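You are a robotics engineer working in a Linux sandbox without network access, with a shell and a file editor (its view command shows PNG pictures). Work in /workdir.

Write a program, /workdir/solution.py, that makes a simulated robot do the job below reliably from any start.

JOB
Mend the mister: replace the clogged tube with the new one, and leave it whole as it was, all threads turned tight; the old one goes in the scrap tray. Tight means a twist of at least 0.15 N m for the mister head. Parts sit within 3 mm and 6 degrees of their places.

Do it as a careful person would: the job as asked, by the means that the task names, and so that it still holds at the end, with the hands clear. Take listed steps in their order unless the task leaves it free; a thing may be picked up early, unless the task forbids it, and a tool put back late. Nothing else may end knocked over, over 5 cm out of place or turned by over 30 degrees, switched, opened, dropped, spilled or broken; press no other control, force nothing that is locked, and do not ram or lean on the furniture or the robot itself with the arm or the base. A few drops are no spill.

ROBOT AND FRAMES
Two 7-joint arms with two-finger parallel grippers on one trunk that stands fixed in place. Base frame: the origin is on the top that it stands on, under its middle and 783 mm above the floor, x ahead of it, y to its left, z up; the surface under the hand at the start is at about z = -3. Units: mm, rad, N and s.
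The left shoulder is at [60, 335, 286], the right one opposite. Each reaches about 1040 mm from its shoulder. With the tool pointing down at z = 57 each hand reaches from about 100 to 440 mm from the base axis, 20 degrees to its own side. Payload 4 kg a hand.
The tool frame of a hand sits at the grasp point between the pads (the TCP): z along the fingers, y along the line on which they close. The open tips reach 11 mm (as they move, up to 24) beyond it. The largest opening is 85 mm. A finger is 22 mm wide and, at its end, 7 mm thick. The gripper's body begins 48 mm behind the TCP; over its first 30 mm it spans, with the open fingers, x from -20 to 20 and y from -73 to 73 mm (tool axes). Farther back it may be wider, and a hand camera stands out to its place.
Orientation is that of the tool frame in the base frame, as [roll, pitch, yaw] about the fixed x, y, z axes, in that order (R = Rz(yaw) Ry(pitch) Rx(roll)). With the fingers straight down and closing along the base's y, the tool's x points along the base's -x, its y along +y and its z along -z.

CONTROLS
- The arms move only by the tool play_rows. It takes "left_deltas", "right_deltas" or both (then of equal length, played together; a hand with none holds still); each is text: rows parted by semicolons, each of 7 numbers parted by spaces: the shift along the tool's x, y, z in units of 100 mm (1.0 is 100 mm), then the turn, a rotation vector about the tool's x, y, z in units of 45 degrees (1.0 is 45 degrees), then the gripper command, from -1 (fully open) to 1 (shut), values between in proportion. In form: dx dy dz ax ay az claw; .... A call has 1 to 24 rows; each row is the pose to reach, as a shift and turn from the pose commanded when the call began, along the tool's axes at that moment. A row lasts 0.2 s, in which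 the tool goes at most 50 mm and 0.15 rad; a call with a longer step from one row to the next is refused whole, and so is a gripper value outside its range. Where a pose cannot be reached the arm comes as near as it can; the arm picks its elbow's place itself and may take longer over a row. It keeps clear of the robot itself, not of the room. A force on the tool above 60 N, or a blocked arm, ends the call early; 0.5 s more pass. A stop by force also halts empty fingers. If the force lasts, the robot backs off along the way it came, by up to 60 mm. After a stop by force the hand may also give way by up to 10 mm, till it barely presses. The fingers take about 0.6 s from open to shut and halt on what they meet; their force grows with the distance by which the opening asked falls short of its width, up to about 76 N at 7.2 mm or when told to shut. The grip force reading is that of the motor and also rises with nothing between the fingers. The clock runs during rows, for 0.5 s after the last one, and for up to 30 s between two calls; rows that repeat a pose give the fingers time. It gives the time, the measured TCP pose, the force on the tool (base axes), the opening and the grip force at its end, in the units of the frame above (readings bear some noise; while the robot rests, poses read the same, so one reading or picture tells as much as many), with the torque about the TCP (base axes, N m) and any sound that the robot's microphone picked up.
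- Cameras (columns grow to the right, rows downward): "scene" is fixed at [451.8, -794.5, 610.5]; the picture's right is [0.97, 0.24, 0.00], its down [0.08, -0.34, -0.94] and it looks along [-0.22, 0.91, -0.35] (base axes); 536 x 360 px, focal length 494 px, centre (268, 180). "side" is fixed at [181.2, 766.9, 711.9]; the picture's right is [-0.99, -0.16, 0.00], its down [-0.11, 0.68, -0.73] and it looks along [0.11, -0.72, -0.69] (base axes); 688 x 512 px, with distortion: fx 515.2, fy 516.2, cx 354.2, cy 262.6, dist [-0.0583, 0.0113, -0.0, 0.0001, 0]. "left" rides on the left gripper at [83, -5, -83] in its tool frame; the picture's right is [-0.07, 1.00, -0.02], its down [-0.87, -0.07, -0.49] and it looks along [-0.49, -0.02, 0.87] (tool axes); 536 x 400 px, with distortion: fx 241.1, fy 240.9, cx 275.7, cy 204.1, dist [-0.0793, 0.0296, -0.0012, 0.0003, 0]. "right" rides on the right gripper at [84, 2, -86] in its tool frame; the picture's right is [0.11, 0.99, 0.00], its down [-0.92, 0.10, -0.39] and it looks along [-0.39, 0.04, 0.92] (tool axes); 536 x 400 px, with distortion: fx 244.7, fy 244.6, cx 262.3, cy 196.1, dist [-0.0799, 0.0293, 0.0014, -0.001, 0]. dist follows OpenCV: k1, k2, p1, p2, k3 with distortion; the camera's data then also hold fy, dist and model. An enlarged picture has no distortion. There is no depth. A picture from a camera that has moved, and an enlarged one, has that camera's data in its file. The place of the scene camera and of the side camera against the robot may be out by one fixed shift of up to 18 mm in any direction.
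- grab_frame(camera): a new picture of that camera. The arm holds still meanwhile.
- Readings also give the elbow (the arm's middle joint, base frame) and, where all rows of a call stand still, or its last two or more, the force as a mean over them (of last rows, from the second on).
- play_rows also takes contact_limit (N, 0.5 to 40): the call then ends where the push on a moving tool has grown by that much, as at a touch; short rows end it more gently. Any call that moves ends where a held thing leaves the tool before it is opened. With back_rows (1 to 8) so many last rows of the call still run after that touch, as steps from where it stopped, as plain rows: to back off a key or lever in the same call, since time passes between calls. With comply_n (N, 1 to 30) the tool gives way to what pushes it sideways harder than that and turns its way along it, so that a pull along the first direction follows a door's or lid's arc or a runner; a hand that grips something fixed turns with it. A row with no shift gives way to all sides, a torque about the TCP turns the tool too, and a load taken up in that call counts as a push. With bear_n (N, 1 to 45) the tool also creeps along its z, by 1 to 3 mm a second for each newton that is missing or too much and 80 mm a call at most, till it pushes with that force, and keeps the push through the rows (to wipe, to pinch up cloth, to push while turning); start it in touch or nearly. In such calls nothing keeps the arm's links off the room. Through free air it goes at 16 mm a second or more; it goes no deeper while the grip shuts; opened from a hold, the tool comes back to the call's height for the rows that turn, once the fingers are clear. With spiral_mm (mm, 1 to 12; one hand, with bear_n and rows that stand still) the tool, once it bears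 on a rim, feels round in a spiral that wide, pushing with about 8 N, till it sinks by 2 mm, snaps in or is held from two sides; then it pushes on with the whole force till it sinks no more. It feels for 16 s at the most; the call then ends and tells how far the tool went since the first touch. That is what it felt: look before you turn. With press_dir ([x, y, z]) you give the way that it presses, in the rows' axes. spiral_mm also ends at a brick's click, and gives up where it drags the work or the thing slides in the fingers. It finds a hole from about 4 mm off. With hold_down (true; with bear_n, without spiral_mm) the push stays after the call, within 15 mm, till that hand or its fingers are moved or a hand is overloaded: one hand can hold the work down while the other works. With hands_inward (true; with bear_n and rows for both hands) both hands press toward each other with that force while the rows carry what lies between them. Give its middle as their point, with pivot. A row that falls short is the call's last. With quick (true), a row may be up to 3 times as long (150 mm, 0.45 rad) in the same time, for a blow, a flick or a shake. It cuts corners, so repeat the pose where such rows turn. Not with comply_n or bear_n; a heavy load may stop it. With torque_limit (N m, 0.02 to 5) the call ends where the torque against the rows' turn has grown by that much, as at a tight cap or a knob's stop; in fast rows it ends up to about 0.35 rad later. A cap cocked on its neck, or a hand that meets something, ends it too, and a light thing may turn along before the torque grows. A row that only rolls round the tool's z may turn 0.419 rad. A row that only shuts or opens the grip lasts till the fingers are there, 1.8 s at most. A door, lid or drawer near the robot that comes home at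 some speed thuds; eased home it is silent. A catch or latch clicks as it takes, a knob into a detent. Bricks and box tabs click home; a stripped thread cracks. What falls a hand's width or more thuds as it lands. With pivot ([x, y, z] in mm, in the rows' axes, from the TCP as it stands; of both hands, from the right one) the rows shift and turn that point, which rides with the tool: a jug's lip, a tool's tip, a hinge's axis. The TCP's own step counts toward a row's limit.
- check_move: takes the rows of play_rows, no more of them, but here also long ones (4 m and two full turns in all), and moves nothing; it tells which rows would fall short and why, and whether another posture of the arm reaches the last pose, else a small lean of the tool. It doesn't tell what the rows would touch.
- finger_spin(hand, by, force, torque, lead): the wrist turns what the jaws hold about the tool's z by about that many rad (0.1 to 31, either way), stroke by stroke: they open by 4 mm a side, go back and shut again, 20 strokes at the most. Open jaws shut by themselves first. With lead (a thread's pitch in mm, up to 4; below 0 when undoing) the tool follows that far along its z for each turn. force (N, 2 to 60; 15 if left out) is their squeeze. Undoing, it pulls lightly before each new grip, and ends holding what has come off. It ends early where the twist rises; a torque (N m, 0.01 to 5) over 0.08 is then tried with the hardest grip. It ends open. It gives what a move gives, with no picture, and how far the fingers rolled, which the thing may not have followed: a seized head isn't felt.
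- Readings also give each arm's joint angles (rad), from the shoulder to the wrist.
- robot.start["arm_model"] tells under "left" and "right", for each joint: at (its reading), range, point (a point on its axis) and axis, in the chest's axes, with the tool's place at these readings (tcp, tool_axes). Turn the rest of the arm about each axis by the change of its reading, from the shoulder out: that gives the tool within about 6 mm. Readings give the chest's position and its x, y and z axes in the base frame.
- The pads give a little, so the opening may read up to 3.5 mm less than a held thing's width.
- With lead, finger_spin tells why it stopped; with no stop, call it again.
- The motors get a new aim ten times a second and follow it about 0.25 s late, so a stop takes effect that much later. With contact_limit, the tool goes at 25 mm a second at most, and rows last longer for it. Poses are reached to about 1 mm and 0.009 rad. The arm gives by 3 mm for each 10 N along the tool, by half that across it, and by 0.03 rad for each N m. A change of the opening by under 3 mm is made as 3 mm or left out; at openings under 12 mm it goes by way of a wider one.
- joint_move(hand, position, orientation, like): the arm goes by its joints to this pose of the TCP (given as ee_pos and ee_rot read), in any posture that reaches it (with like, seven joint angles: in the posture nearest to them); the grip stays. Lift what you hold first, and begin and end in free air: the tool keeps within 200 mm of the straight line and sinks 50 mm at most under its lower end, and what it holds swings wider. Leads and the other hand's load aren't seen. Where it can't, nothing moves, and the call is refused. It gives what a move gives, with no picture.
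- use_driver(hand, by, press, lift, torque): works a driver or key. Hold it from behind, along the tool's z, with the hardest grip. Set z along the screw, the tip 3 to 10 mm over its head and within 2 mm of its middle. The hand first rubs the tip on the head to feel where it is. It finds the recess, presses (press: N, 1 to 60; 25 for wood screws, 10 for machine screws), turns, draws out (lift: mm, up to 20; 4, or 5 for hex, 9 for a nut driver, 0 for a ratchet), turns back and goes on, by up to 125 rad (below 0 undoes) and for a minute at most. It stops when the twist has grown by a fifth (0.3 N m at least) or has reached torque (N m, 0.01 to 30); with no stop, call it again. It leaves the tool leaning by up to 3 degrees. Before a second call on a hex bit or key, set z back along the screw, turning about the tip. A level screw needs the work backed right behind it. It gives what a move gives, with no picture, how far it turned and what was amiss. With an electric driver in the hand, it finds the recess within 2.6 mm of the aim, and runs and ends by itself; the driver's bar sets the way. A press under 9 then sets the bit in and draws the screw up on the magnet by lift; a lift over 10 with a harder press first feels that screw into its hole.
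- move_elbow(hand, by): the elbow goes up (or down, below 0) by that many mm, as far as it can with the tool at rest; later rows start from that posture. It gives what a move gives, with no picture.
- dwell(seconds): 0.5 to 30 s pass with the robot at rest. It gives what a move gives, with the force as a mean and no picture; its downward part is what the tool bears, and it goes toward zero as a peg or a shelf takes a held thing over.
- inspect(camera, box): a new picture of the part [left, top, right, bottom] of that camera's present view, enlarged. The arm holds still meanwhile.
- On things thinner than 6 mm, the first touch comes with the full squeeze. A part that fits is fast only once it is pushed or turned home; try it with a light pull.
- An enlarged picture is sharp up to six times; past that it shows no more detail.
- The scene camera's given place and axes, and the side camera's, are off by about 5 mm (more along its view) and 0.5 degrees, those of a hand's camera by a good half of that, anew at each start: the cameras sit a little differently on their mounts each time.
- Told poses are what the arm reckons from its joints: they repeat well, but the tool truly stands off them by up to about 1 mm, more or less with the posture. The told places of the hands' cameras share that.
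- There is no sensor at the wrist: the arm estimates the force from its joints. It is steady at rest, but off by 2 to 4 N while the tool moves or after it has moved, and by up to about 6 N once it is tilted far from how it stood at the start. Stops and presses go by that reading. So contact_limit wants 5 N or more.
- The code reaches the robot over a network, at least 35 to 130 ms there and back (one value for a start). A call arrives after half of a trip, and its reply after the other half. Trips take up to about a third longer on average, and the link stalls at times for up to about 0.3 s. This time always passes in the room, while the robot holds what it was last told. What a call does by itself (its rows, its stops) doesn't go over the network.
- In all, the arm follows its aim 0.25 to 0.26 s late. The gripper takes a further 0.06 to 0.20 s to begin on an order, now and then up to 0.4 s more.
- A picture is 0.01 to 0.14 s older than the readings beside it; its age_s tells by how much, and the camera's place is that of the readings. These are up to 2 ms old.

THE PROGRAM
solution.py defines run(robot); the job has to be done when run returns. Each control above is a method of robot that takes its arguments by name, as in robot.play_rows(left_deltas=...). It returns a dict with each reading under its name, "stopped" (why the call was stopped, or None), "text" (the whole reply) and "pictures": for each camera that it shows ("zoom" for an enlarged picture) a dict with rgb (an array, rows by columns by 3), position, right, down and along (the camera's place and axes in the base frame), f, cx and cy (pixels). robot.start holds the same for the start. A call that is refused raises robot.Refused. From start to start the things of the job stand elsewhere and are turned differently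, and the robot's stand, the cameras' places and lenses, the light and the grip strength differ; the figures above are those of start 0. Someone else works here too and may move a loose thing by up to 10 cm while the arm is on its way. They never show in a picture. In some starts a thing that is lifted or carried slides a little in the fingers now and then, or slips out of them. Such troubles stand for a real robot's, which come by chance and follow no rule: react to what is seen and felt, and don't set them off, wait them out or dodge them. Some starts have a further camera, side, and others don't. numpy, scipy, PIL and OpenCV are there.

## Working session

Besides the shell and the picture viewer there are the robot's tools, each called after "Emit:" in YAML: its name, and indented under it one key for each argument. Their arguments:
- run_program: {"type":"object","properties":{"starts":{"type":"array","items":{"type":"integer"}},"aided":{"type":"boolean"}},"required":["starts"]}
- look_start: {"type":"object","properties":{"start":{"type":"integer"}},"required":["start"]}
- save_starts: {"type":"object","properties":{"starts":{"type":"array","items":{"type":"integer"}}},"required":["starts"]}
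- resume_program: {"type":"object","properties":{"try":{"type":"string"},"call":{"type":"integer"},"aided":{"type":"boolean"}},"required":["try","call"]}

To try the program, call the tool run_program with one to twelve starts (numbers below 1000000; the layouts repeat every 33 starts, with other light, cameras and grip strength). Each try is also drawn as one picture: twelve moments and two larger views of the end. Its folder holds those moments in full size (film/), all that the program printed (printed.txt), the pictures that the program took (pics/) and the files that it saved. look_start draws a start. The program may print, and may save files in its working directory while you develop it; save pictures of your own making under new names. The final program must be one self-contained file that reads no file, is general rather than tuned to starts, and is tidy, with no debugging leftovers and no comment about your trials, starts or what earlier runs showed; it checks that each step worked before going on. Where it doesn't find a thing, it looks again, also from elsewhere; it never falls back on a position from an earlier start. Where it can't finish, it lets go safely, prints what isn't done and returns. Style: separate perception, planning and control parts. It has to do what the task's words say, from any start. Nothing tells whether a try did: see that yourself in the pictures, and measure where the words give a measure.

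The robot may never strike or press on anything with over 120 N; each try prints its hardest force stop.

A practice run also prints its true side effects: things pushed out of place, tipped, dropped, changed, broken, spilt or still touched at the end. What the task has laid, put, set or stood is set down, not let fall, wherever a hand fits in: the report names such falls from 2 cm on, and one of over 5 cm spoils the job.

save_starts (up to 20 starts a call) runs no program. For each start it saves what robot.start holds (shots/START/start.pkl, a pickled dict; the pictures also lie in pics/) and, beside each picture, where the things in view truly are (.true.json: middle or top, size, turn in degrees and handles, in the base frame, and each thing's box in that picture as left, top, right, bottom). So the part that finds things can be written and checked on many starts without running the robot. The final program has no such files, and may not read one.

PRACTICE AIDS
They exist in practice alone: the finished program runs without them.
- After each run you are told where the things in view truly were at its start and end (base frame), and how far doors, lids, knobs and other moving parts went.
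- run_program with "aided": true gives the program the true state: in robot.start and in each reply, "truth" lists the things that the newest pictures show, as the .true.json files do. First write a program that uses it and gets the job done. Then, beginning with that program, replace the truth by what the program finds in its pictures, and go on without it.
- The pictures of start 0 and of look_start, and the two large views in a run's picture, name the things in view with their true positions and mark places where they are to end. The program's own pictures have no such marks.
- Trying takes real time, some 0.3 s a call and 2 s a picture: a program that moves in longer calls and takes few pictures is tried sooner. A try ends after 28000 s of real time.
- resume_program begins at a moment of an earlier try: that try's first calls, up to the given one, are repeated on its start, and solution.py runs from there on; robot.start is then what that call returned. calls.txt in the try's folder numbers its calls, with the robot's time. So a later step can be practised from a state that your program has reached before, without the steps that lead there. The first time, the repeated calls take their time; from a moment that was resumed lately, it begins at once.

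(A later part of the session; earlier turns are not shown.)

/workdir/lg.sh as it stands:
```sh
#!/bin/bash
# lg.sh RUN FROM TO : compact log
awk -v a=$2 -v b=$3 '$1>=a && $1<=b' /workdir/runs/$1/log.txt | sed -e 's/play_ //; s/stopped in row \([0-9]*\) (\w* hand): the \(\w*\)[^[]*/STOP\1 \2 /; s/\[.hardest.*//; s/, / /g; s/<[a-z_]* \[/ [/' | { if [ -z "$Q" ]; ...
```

```bash
cd /workdir && cut -c1-250 runs/015_start14/see.txt | sed -n '1,12p;17,40p'; W=175 ./lg.sh 015_start14 120 260 | grep -v "travel\|settle\|let_go\|set_open" | head -40
```

```text
L1 c7 locat bottle True 2s | bottle*3 0.38/205 new E2.3 s0.940
L1 c7 locat mister head True 2s | head*1 0.35/169 | head*14 0.57/202 new E1.5
L1 c7 locat tube holder True 1s | holder*3 0.65/181 new E3.2
L1 c7 locat new tube True 0s | new*1 0.60/136 | new*1 -1.50/0 new E2.1
L1 c7 locat scrap tray True 4s | tray*3 0.70/173 new E3.3
L2 c12 locat bottle True 2s | holder*1 0.72/142 d1.6 E2.4 | tray*1 0.67/147 d1.2 E2.7 | head*1 0.63/331 d2.3 E1.7 | bottle*1 0.73/241 d2.6 E1.6 s0.937
L3 c17 locat mister head True 1s | bottle*1 0.50/118 d3.2 E3.3 s0.935 | holder*1 0.72/159 d1.1 E1.6 | tray*1 0.72/95 d1.4 E2.1 | head*1 0.62/363 d3.2 E1.4
L3 c17 locat mister head True 0s | 
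L4 c22 locat mister head True 0s | bottle*1 0.57/92 d0.7 E3.8 s0.934 | holder*1 0.78/161 d0.8 E1.7 | tray*1 0.69/65 d3.5 E4.0 | head*1 0.65/429 d0.8 E1.0
L5 c35 locat mister head True 1s | bottle*1 0.53/96 d1.2 E4.4 s0.934 | holder*1 0.77/127 d0.4 E1.4 | tray*1 0.62/128 d2.8 E5.1 | head*1 0.71/405 d0.5 E0.7
L6 c48 locat mister head True 0s | bottle*1 0.54/102 d0.6 E3.4 s0.933 | holder*1 0.76/163 d0.4 E1.7 | tray*1 0.67/66 d1.9 E5.4 | head*1 0.64/422 d2.1 E1.4
L7 c62 locat mister head True 0s | bottle*1 0.52/106 d0.6 E4.0 s0.933 | holder*1 0.78/128 d0.5 E1.3 | tray*1 0.64/131 d2.0 E5.8 | head*1 0.71/400 d0.8 E0.8
L11 c94 locat scrap tray True 0s | bottle*1 0.61/138 d1.8 E2.8 s0.929 | holder*1 0.63/112 d0.1 E1.9 | head*1 0.47/102 d0.4 E1.3 | tray*1 0.61/206 d6.5 E4.6
L12 c97 check clogged tube None 0s | clo*5 0.58/173 d1.2 E0.7
L13 c104 locat clogged tube True 1s | bottle*1 0.59/137 d0.4 E3.1 s0.929 | holder*1 0.58/139 d0.4 E1.7 | tray*1 0.64/217 d2.4 E2.5 | head*1 0.47/101 d0.2 E1.3 | clo*1 0.41/255 d15.1 E6.8
L13 c104 locat new tube True 0s | new*1 0.49/128 d1.6 E2.8
L14 c109 locat new tube True 1s | bottle*1 0.60/255 d1.0 E2.3 s0.927 | holder*1 0.79/199 d0.7 E1.4 | tray*1 0.59/129 d2.7 E2.5 | head*1 0.56/251 d0.6 E1.2 | new*1 0.56/215 d2.1 E1.5
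L15 c118 locat bottle True 1s | holder*1 0.79/193 d0.6 E2.0 | tray*1 0.62/95 d4.6 E6.4 | head*1 0.58/222 d0.3 E1.2 | bottle*1 0.50/214 d0.9 E1.8 s0.926
L16 c121 check new tube None 0s | new*5 0.51/203 d1.3 E1.0
L17 c131 locat new tube True 1s | bottle*1 0.37/171 | holder*1 0.79/187 d0.1 E1.9 | tray*1 0.64/95 d1.7 E8.1 | head*1 0.58/244 d0.3 E1.0 | new*1 0.72/166 d1.6 E1.5
L17 c131 locat mister head True 0s | 
L18 c136 locat mister head True 1s | bottle*1 0.52/255 d1.8 E1.4 s0.924 | holder*1 0.78/158 d0.8 E2.6 | tray*1 0.61/95 d1.0 E8.9 | head*1 0.66/249 d0.4 E0.9
L19 c146 locat bottle True 0s | holder*1 0.76/142 d0.4 E2.3 | tray*1 0.64/133 d3.0 E6.6 | bottle*1 0.50/164 d0.9 E1.9 s0.922
L20 c149 check mister head None 0s | head*5 0.56/295 d2.1 E1.8
L21 c159 locat bottle True 0s | holder*1 0.71/125 d0.4 E2.7 | tray*1 0.64/131 d0.3 E6.6 | bottle*1 0.51/170 d1.6 E1.8 s0.921
L22 c162 check mister head None 0s | head*5 0.55/290 d0.7 E1.9
L23 c172 locat bottle True 0s | holder*1 0.77/114 d1.1 E3.5 | tray*1 0.61/125 d1.0 E5.8 | bottle*1 0.53/169 d0.9 E1.8 s0.920
L24 c176 check mister head None 1s | head*5 0.54/291 d0.7 E1.6
L25 c188 locat mister head True 0s | bottle*1 0.43/121 d1.2 E2.6 s0.919 | holder*1 0.67/72 d0.3 E3.3 | tray*1 0.63/97 d1.4 E4.5 | head*1 0.62/428 d5.8 E0.9
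L26 c199 locat mister head True 0s | bottle*1 0.41/119 d0.1 E2.6 s0.918 | holder*1 0.71/115 d1.0 E2.4 | tray*1 0.55/55 d2.3 E3.4 | head*1 0.64/453 d0.9 E1.7
L27 c209 locat mister head True 0s | bottle*1 0.41/116 d0.1 E2.6 s0.917 | holder*1 0.71/99 d0.2 E2.1 | tray*1 0.61/112 d2.4 E4.3 | head*1 0.63/428 d1.1 E1.3
L28 c222 locat mister head True 0s | bottle*1 0.42/117 d0.3 E2.5 s0.916 | holder*1 0.70/114 d0.3 E2.4 | tray*1 0.65/48 d3.0 E3.1 | head*1 0.65/457 d1.7 E1.6
L29 c236 locat mister head True 1s | bottle*1 0.54/102 d0.7 E2.9 s0.916 | holder*1 0.78/124 d0.3 E2.5 | tray*1 0.55/123 d3.4 E6.4 | head*1 0.73/345 d4.4 E1.1
L30 c241 locat mister head True 1s | bottle*1 0.54/105 d0.1 E2.9 s0.916 | holder*1 0.75/129 d0.2 E2.7 | tray*1 0.67/117 d1.6 E8.0 | head*1 0.73/350 d0.3 E1.1
L31 c256 locat mister head True 0s | bottle*1 0.42/90 d5.1 E3.3 s0.916 | holder*1 0.73/60 d1.2 E3.1 | tray*1 0.58/106 d1.7 E7.4 | head*1 0.60/336 d3.1 E1.7
L32 c269 locat mister head True 0s | bottle*1 0.43/75 d0.9 E3.2 s0.916 | holder*1 0.75/116 d1.0 E2.6 | tray*1 0.66/109 d1.1 E7.8 | head*1 0.71/352 d1.1 E2.2
124 t 232.2 _keeping<feel<set_down [24 8.0] L [321.4 -3.0 154.1] F [0.7 -0.5 -0.7] Mz 0.06 -0.25 w 11.3 q7 -2.6  
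125 t 234.3 _keeping<feel<set_down [9 6] L [321.7 -3.1 149.3] F [0.5 -0.3 0.6] Mz 0.05 -0.14 w 11.3 q7 -2.6 STOP8 force ["stopped in row 8 (left hand): the force on the tool c
126 t 236.8 _keeping<feel<fit_new_tube [9 40.0] L [322.1 -3.8 149.0] F [-3.4 3.2 21.0] Mz 0.14 -0.15 w 11.3 q7 -2.6  
127 t 237.6 _keeping<move<fit_new_tube [1] L [321.1 -2.4 149.0] F [0.3 -1.1 0.2] Mz 0.09 -0.23 w 11.3 q7 -2.6  
139 t 251.3 _keeping<feel<grip [14 8.0] L [219.0 8.8 59.9] F [0.2 1.2 -0.3] Mz -0.12 -0.14 w 46.4 q7 -2.7  
141 t 254.1 _keeping<move<screw_head_on [3] L [218.7 9.3 125.6] F [1.6 -0.8 -2.1] Mz 0.0 -0.14 w 22.2 q7 -2.7  
151 t 264.4 _keeping<feel<set_down [6 8.0] L [321.7 -2.3 178.6] F [-0.5 0.9 4.6] Mz -0.12 -0.08 w 22.2 q7 -1.6  
152 t 265.8 _keeping<feel<set_down [9 6] L [321.5 -1.9 178.6] F [-0.3 0.8 -0.5] Mz -0.07 -0.02 w 22.2 q7 -1.6 STOP4 force ["stopped in row 4 (left hand): the force on the tool
153 t 283.0 _keeping<feel_round<put_in [3 10 5 [0.03399344971195152 -0.01758157906207025 0.9992673983746119]] L [321.9 0.6 174.0] F [-3.1 -8.6 7.0] Mz -0.14 0.09 w 22.2 q7 -1.
154 t 284.0 _keeping<move<put_in [2] L [322.8 4.1 198.2] F [0.8 0.1 -2.1] Mz -0.05 -0.04 w 22.2 q7 -1.7  
164 t 291.3 _keeping<feel<set_down [6 8.0] L [321.9 -0.8 176.2] F [1.4 0.7 -0.1] Mz 0.03 -0.04 w 22.2 q7 -1.6  
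165 t 293.1 _keeping<feel<set_down [9 6] L [322.1 -1.2 174.3] F [0.3 -0.6 -0.3] Mz 0.07 -0.03 w 22.2 q7 -1.6 STOP6 force ["stopped in row 6 (left hand): the force on the tool 
166 t 310.3 _keeping<feel_round<put_in [3 10 5 [0.053973759826109524 -0.010577015453032104 0.9984863344054037]] L [327.6 -3.3 174.4] F [-7.6 3.5 8.5] Mz -0.14 0.04 w 22.2 q7 -
167 t 311.3 _keeping<move<put_in [2] L [325.7 0.4 201.2] F [0.2 0.7 -0.6] Mz -0.16 0.02 w 22.2 q7 -1.6  
179 t 320.3 _keeping<feel<set_down [6 8.0] L [322.1 0.6 179.4] F [0.1 0.8 2.4] Mz -0.11 0.11 w 22.2 q7 -1.6  
180 t 321.7 _keeping<feel<set_down [9 6] L [322.1 0.4 179.1] F [1.5 0.5 -0.1] Mz -0.14 0.07 w 22.2 q7 -1.6 STOP4 force ["stopped in row 4 (left hand): the force on the tool ch
181 t 338.9 _keeping<feel_round<put_in [3 10 5 [0.08091145555199822 -0.0294913231338423 0.9962848981191436]] L [320.2 -6.6 173.6] F [7.8 4.2 6.0] Mz -0.1 0.08 w 22.2 q7 -1.7  
182 t 345.2 _keeping<roll<tighten_by_half_a_turn [24 0.35] L [319.4 -5.8 171.9] F [7.6 4.9 6.0] Mz -0.06 -0.03 w 22.2 q7 1.1  
190 t 363.4 _keeping<feel<grip [13 8.0] L [321.6 -4.7 172.2] F [0.3 0.8 -1.0] Mz -0.06 -0.27 w 46.0 q7 -1.7  
192 t 370.4 _keeping<roll<tighten_by_half_a_turn [24 0.35] L [321.6 -4.9 171.1] F [3.4 1.4 -1.5] Mz -0.15 -0.11 w 22.2 q7 1.1  
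201 t 386.0 _keeping<feel<grip [13 8.0] L [322.1 -5.3 170.5] F [0.9 0.5 0.6] Mz -0.01 -0.21 w 46.0 q7 -1.7  
203 t 393.0 _keeping<roll<tighten_by_half_a_turn [24 0.35] L [321.7 -4.5 169.2] F [1.6 2.4 0.1] Mz -0.17 -0.01 w 22.2 q7 1.0  
212 t 411.3 _keeping<feel<grip [14 8.0] L [321.4 -4.6 170.4] F [1.6 -0.1 -0.5] Mz -0.15 -0.15 w 46.0 q7 -1.7  
214 t 418.2 _keeping<roll<tighten_by_half_a_turn [24 0.35] L [322.1 -4.6 169.8] F [0.2 -0.5 -0.5] Mz -0.16 -0.06 w 22.2 q7 -0.7  
215 t 425.6 _keeping<roll<tighten_by_half_a_turn [24 0.35] L [321.8 -4.2 169.4] F [2.4 -1.8 -2.1] Mz 0.07 -0.01 w 22.2 q7 0.2  
216 t 431.0 _keeping<roll<tighten_by_half_a_turn [24 0.35] L [322.0 -4.7 169.1] F [1.4 0.1 0.8] Mz -0.2 -0.03 w 22.2 q7 1.1  
224 t 448.4 _keeping<feel<grip [13 8.0] L [321.3 -6.0 167.8] F [0.3 0.1 0.6] Mz -0.02 -0.38 w 46.0 q7 -1.7  
226 t 455.4 _keeping<roll<tighten_by_half_a_turn [24 0.35] L [321.1 -5.3 167.7] F [0.1 1.4 -0.9] Mz -0.08 -0.02 w 22.2 q7 -0.8  
227 t 460.9 _keeping<roll<tighten_by_half_a_turn [24 0.35] L [321.9 -5.1 167.4] F [0.3 2.0 -0.3] Mz -0.12 -0.23 w 22.2 q7 0.2  
228 t 463.6 _keeping<roll<tighten_by_half_a_turn [24 0.35] L [322.9 -5.3 167.5] F [0.7 1.1 -1.2] Mz -0.07 -0.35 w 22.2 q7 0.5 STOP11 torque ['stopped in row 11 (left hand): th
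229 t 464.6 _keeping<roll<tighten_by_half_a_turn [2] L [323.1 -5.2 167.5] F [1.1 0.4 -1.3] Mz 0.02 -0.5 w 22.2 q7 0.5  
230 t 465.6 _keeping<roll<tighten_by_half_a_turn [2] L [322.8 -5.5 167.4] F [2.5 0.3 -0.7] Mz 0.49 -0.78 w 22.2 q7 0.5  
231 t 466.6 _keeping<roll<tighten_by_half_a_turn [2] L [322.8 -5.2 167.4] F [3.7 -0.5 -0.2] Mz 0.54 -0.76 w 22.2 q7 0.5  
234 t 470.3 _keeping<move<return_to [1] R [321.3 -10.9 70.7] F [2.0 0.0 0.5] Mz 0.02 -0.02 w 49.1 q7 0.4  
243 t 478.6 _keeping<feel<grip [14 8.0] L [319.8 -4.8 167.4] F [0.0 1.2 -0.2] Mz -0.05 0.0 w 46.0 q7 0.5  
245 t 484.4 _keeping<roll<unscrew_head [18] L [320.4 -4.3 169.2] F [3.6 1.3 0.5] Mz -0.21 -0.11 w 22.2 q7 -2.3  
246 t 486.3 _keeping<feel<unscrew_head [7 6] L [320.0 -3.9 172.1] F [1.5 0.8 -0.3] Mz -0.26 0.01 w 22.2 q7 -2.3 STOP6 force ["stopped in row 6 (left hand): the force on the to
247 t 487.5 _keeping<feel<unscrew_head [3 8.0] L [320.6 -5.2 170.4] F [0.7 3.0 4.3] Mz -0.27 -0.07 w 22.2 q7 -2.3  
254 t 500.1 _keeping<move<return_to [2] R [321.7 -10.2 73.3] F [1.4 1.8 7.1] Mz -0.11 -0.16 w 48.8 q7 0.4  
258 t 504.9 _keeping<feel<grip [14 8.0] L [320.7 -10.1 168.0] F [-0.2 -2.0 -0.3] Mz -0.15 -0.11 w 46.0 q7 0.5  
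```

```bash
cd /workdir && wc -l src/* dev/* && cat build.sh && cat src/0_geometry.py src/1_shapes.py
```

```text
    96 src/0_geometry.py
   201 src/1_shapes.py
   385 src/2_perception.py
   382 src/3_planning.py
   161 src/4_control.py
   289 src/5_job.py
    69 dev/base.py
    19 dev/e1.py
    28 dev/e2.py
    25 dev/e3.py
    20 dev/e4.py
    27 dev/e5.py
    21 dev/e6.py
    15 dev/e7.py
    11 dev/e8.py
   100 dev/fake.py
    30 dev/kin.py
    23 dev/log.py
    37 dev/pv.py
    34 dev/rd.py
    45 dev/rec.py
    87 dev/stub.py
    41 dev/vis.py
  2146 total
#!/bin/bash
# build.sh stub|dev|final [extra files]
cd /workdir; m=$1; shift
case $m in
 stub) cat src/0_*.py src/1_*.py dev/stub.py src/3_*.py src/4_*.py src/5_*.py dev/log.py "$@";;
 dev) cat src/[0-9]_*.py dev/log.py dev/rec.py "$@";;
 final) cat src/[0-9]_*.py;;
esac > ${OUT:-solution.py}
"""Mend the mister: swap its clogged dip tube for the new one.

The right hand holds the bottle from the side.  The left hand unscrews the
head and stands it on the table, lays the clogged tube in the scrap tray, puts
the new tube in the bottle and screws the head on until it is tight.

Parts: geometry, shapes, perception, planning, control, the job.
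Units are mm, rad and N; a pose is a 4 x 4 matrix in the base frame.
"""
from functools import partial
from itertools import product

import cv2
import numpy as np
from scipy.sparse.csgraph import dijkstra
from scipy.spatial import ConvexHull
from scipy.spatial.distance import cdist
from scipy.spatial.transform import Rotation


class Trouble(Exception):
    """A step did not work out; it may be tried again."""


# ================================================================== geometry

X, Y, Z = np.eye(3)
TURN = 2 * np.pi


def unit(v):
    return v / np.maximum(np.linalg.norm(v, axis=-1, keepdims=True), 1e-9)


def level(azimuth):
    """The level unit vector with this azimuth."""
    return np.array([np.cos(azimuth), np.sin(azimuth), 0.0])


def azimuth_of(v):
    return np.arctan2(v[1], v[0])


def pose(position=(0, 0, 0), turn=(0, 0, 0)):
    """The pose with this position and rotation vector."""
    result = np.eye(4)
    result[:3, :3] = cv2.Rodrigues(np.asarray(turn, float))[0]
    result[:3, 3] = position
    return result


def frame(position, y_axis, z_axis):
    """The pose with this position and these y and z axes."""
    result = np.eye(4)
    result[:3] = np.column_stack([np.cross(y_axis, z_axis), y_axis, z_axis, position])
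    return result


def pointing(position, azimuth, dip):
    """A tool pose that points along an azimuth, dipping, with its camera above or ahead."""
    return frame(position, level(azimuth - np.pi / 2), level(azimuth) * np.cos(dip) - Z * np.sin(dip))


def shifted(start, shift):
    result = start.copy()
    result[..., :3, 3] += shift
    return result


def place(where, points):
    """Points given in the frame of a pose (or of a stack of poses), in the outer frame."""
    return points @ np.swapaxes(where[..., :3, :3], -1, -2) + where[..., None, :3, 3]


def offset(start, end):
    """The shift and rotation vector from one pose to another, in the axes of the first."""
    step = np.linalg.inv(start) @ end
    return step[:3, 3], Rotation.from_matrix(step[:3, :3]).as_rotvec()


def apart(start, end):
    """The distance and the angle between two poses."""
    return tuple(np.linalg.norm(part) for part in offset(start, end))


def tilt_of(where):
    return np.arccos(np.clip(where[2, 2], -1, 1))


def straight(start, end, step, angle_step=0.12):
    """Evenly spaced poses from after the start up to the end."""
    shift, turn = offset(start, end)
    count = int(max(np.linalg.norm(shift) / step, np.linalg.norm(turn) / angle_step)) + 1
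    return [start @ pose(shift * k / count, turn * k / count) for k in range(1, count + 1)]


# ==================================================================== shapes
# Nominal sizes.  The mister, its tubes and the holder share one scale, which is measured.

BOTTLE_RADIUS, BOTTLE_WALL_TOP, NECK_TOP = 29.0, 80.0, 128.0
HEAD_HEIGHT, HEAD_WIDTH, NOZZLE_REACH = 60.0, 24.0, 51.5
HEAD_SEAT, PITCH, THREAD_TURNS = 115.0, 3.0, 2.2
THREAD_START = HEAD_SEAT + PITCH * THREAD_TURNS
TUBE_LENGTH, FLANGE_TOP, FLANGE_RADIUS, STUB_RADIUS, FILTER_RADIUS = 139.0, 121.0, 13.0, 6.0, 6.0
TUBE_SEAT, HOLDER_SEAT = 10.0, 5.7
TRAY_SIZE, TRAY_WALL, TRAY_FLOOR = np.array([177.0, 67.0, 30.0]), 3.5, 4.0


def lathe(*profile):
    """The corners of a solid of revolution with these (radius, height) rings."""
    angles = np.arange(36) * TURN / 36
    return np.array([(r * np.cos(a), r * np.sin(a), z) for r, z in profile for a in angles])


def slab(half_width, outline, bevel=0.0):
    """The corners of an (x, z) outline drawn out along y, with bevelled sides."""
    outline = np.array(outline, float)
    middle, half = (outline.max(0) + outline.min(0)) / 2, np.ptp(outline, axis=0) / 2
    layers = [(half_width - bevel, outline), (half_width, middle + (outline - middle) * (1 - bevel / half))]
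    return np.array([(x, side * y, z) for y, layer in layers for x, z in layer for side in (-1, 1)])


class Piece:
    """A convex, evenly coloured piece of a thing, with sample points along its edges."""

    def __init__(self, colour, corners):
        hull = ConvexHull(corners)
        self.colour, self.corners = colour, corners[hull.vertices]
        self.planes = np.unique(hull.equations.round(5), axis=0)
        random = np.random.default_rng(0)
        samples = []
        for face, k in product(range(len(hull.simplices)), range(3)):
            other = hull.neighbors[face, k]
            normals = hull.equations[[face, other], :3]
            if other > face and normals[0] @ normals[1] < 1 - 1e-6:
                a, b = corners[np.delete(hull.simplices[face], k)]
                length = np.linalg.norm(b - a)
                samples += [(a + (b - a) * t / length, (b - a) / length, *normals)
                            for t in np.arange(random.uniform(0, 1.5), length, 1.5)]
        self.points, self.tangents, *self.normals = np.array(samples).transpose(1, 0, 2)
        self.middle = (corners.min(0) + corners.max(0)) / 2
        self.spokes = random.choice(self.points, 10) - self.middle


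class Shape:
    """Convex pieces for seeing a thing, and balls (x, y, z, radius) for keeping clear of it.

    `mark` numbers its bulkiest piece; `rests` are the tilts about x, in degrees, at which it can rest on a table.
    """

    def __init__(self, pieces, balls, mark=0, rests=(0,)):
        self.pieces = [Piece(*piece) for piece in pieces]
        self.balls, self.mark = np.array(balls, float), self.pieces[mark]
        self.corners = np.vstack([piece.corners for piece in self.pieces])
        self.round = not self.balls[:, :2].any()
        self.rests = [pose(turn=X * np.radians(tilt)) for tilt in rests]


def bottle_shape():
    return Shape([("green", lathe((26.5, 0), (29, 2.5), (29, 80), (27.6, 84.8), (13.6, 108.6))),
                  ("green", lathe((13.6, 108), (13.9, 126), (12.8, 128)))],
                 [(0, 0, z, 30) for z in range(5, 81, 15)] + [(0, 0, 104, 18), (0, 0, 116, 16)])


def head_shape():
    shroud = [(37.5, 60), (39.7, 58), (39.5, 42), (13, 36), (-14, 36), (-20, 37.3), (-22.6, 40.5), (-13, 58), (-8, 60)]
    return Shape([("white", lathe((18.2, 0), (18.2, 17), (17.3, 21.5))),
                  ("white", lathe((11.5, 21), (11.5, 37))),
                  ("white", slab(12, shroud, 1.2)),
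                  ("green", slab(7.8, [(38, 43.2), (50.2, 43.2), (51.2, 44.2), (51.2, 57.7), (50.2, 58.7), (38, 58.7)], 1)),
                  ("green", slab(5.4, [(25.7, 41), (34, 42), (44.2, 7), (40.2, 5.7)]))],
                 [(0, 0, 15, 21), (-8, 0, 46, 16), (10, 0, 48, 16), (28, 0, 49, 16), (44, 0, 51, 12),
                  (33, 0, 29, 8), (38, 0, 18, 7), (41, 0, 10, 6)],
                 mark=2, rests=(0, 98, -98, 180))


def tube_shape(colour, filter_colour):
    return Shape([(filter_colour, lathe((3.6, 0), (6, 2.5), (6, 11), (3.5, 13.5))),
                  (colour, lathe((2.5, 12), (2.5, 97))),
                  (colour, lathe((3, 96), (9, 105.5), (9, 118.5))),
                  (colour, lathe((13, 118), (13, 121))),
                  (colour, lathe((6, 120.5), (6, 136.5), (4.6, 139)))],
                 [(0, 0, z, 6) for z in range(6, 100, 9)] + [(0, 0, 108, 9), (0, 0, 119, 13), (0, 0, 133, 6)],
                 mark=2, rests=(86.6,))


def holder_shape():
    return Shape([("tan", lathe((24, 0), (24, 84), (22, 86)))], [(0, 0, z, 26) for z in range(6, 77, 14)])


def tray_shape():
    (x, y, top), r = TRAY_SIZE * (0.5, 0.5, 1), TRAY_WALL / 2 + 0.5
    corners = np.vstack([lathe((6, 0), (6, top)) + (u, v, 0) for u in (6 - x, x - 6) for v in (6 - y, y - 6)])
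    rim = [(along, side * (y - r)) for along in np.linspace(r - x, x - r, 26) for side in (-1, 1)]
    rim += [(side * (x - r), across) for across in np.linspace(r - y, y - r, 14)[1:-1] for side in (-1, 1)]
    return Shape([("red", corners)], [(*point, top - r, r) for point in rim])


class Thing:
    """A shape at a scale, and where it is believed to be (None while that is not known)."""

    def __init__(self, name, shape, scale=1.0, where=None):
        self.name, self.shape, self.scale, self.pose = name, shape, scale, where

    @property
    def position(self):
        return self.pose[:3, 3]

    def at_height(self, height):
        """The thing's own frame, moved up its axis by a nominal height."""
        return self.pose @ pose(Z * height * self.scale)

    def balls(self, where):
        balls = self.shape.balls
        return np.column_stack([place(where, balls[:, :3] * self.scale), balls[:, 3] * np.max(self.scale)])

    def solids(self):
        """For each piece, the planes that bound it in the base frame."""
        to_shape = np.linalg.inv(self.pose * np.append(np.ones(3) * self.scale, 1))
        return [piece.planes @ to_shape for piece in self.shape.pieces]


class Scene:
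    """What is known of the table and of the things of the job."""

    def __init__(self):
        self.table = -5.0
        self.bottle = Thing("bottle", bottle_shape())
        self.head = Thing("mister head", head_shape())
        self.old_tube = Thing("clogged tube", tube_shape("brown", "brown"))
        self.new_tube = Thing("new tube", tube_shape("white", "blue"))
        self.holder = Thing("tube holder", holder_shape())
        self.tray = Thing("scrap tray", tray_shape(), np.ones(3))
        self.tubes = (self.old_tube, self.new_tube)
        self.parts = (self.head, *self.tubes)
        self.spots = self.spot_flaws = None

    @property
    def scale(self):
        return self.bottle.scale

    @scale.setter
    def scale(self, value):
        for thing in (self.bottle, self.head, self.old_tube, self.new_tube, self.holder):
            thing.scale = value

    def known(self):
        return [thing for thing in (self.bottle, self.holder, self.tray, *self.parts) if thing.pose is not None]

    def seats(self, part):
        """The stands that a part may sit on, each with the nominal height at which it would."""
        seats = {self.head: [(self.bottle, HEAD_SEAT)], self.old_tube: [(self.bottle, TUBE_SEAT)],
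                 self.new_tube: [(self.holder, HOLDER_SEAT), (self.bottle, TUBE_SEAT)]}
        return seats.get(part, [])

    def height_on(self, thing, home):
        """The nominal height of a thing's origin in the frame of the bottle or holder."""
        return offset(home.pose, thing.pose)[0][2] / self.scale

    def on_axis(self, thing, home):
        """Whether a thing stands on or in the bottle or holder."""
        relative = np.linalg.inv(home.pose) @ thing.pose
        return np.hypot(*relative[:2, 3]) < 22 and tilt_of(relative) < 0.5 and relative[2, 3] < (NECK_TOP + 8) * self.scale

    def seated(self, thing, seat):
        """Whether a thing sits straight on the bottle, at the nominal height of its seat."""
        relative = np.linalg.inv(self.bottle.at_height(NECK_TOP)) @ thing.at_height(NECK_TOP - seat)
        return np.linalg.norm(relative[:3, 3]) < 3 and tilt_of(relative) < np.radians(6)

    def in_tray(self, tube):
        ends = place(np.linalg.inv(self.tray.pose) @ tube.pose, np.outer([0, TUBE_LENGTH * tube.scale], Z))
        return (np.abs(ends) < TRAY_SIZE * self.tray.scale * (0.5, 0.5, 1)).all()


def finger_reach(opening):
    """How far the finger tips reach beyond the TCP at an opening."""
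    return np.sqrt(57.0 ** 2 - (opening / 2 - 5.5) ** 2) - 32.6


def finger_balls(opening):
    """Balls that cover the fingers' pads, in the tool frame."""
    tip, y = finger_reach(opening), opening / 2
    one = [(x, y + 3.5, tip - back, 4) for x in (-7.5, 0, 7.5) for back in (3.5, 11, 19, 27, 35)]
    one += [(0, y + 7, tip - back, 7) for back in (14, 24, 34)]
    return np.array([(x, side * y, z, r) for x, y, z, r in one for side in (-1, 1)])


def gripper_balls(opening):
    """Balls that cover the finger links, the gripper's body and its cameras, in the tool frame."""
    tip, y = finger_reach(opening), opening / 2
    link = [(y + 8, tip - 45), *np.linspace((y + 22, tip - 50), (54 + opening / 10, -66 - opening / 5), 4)]
    half = [(x, *point, 10) for point in link for x in (-10, 10)] + [(0, 22, -70, 24), (60, 25, -148, 26)]
    middle = [(85, 0, -97, 21), (55, 0, -112, 14), (-40, 0, -88, 19), (-40, 0, -104, 19)]
    middle += [(0, 0, -back, 42) for back in (120, 145, 175, 205, 240, 275)]
    return np.array([(x, side * y, z, r) for x, y, z, r in half for side in (-1, 1)] + middle)
```

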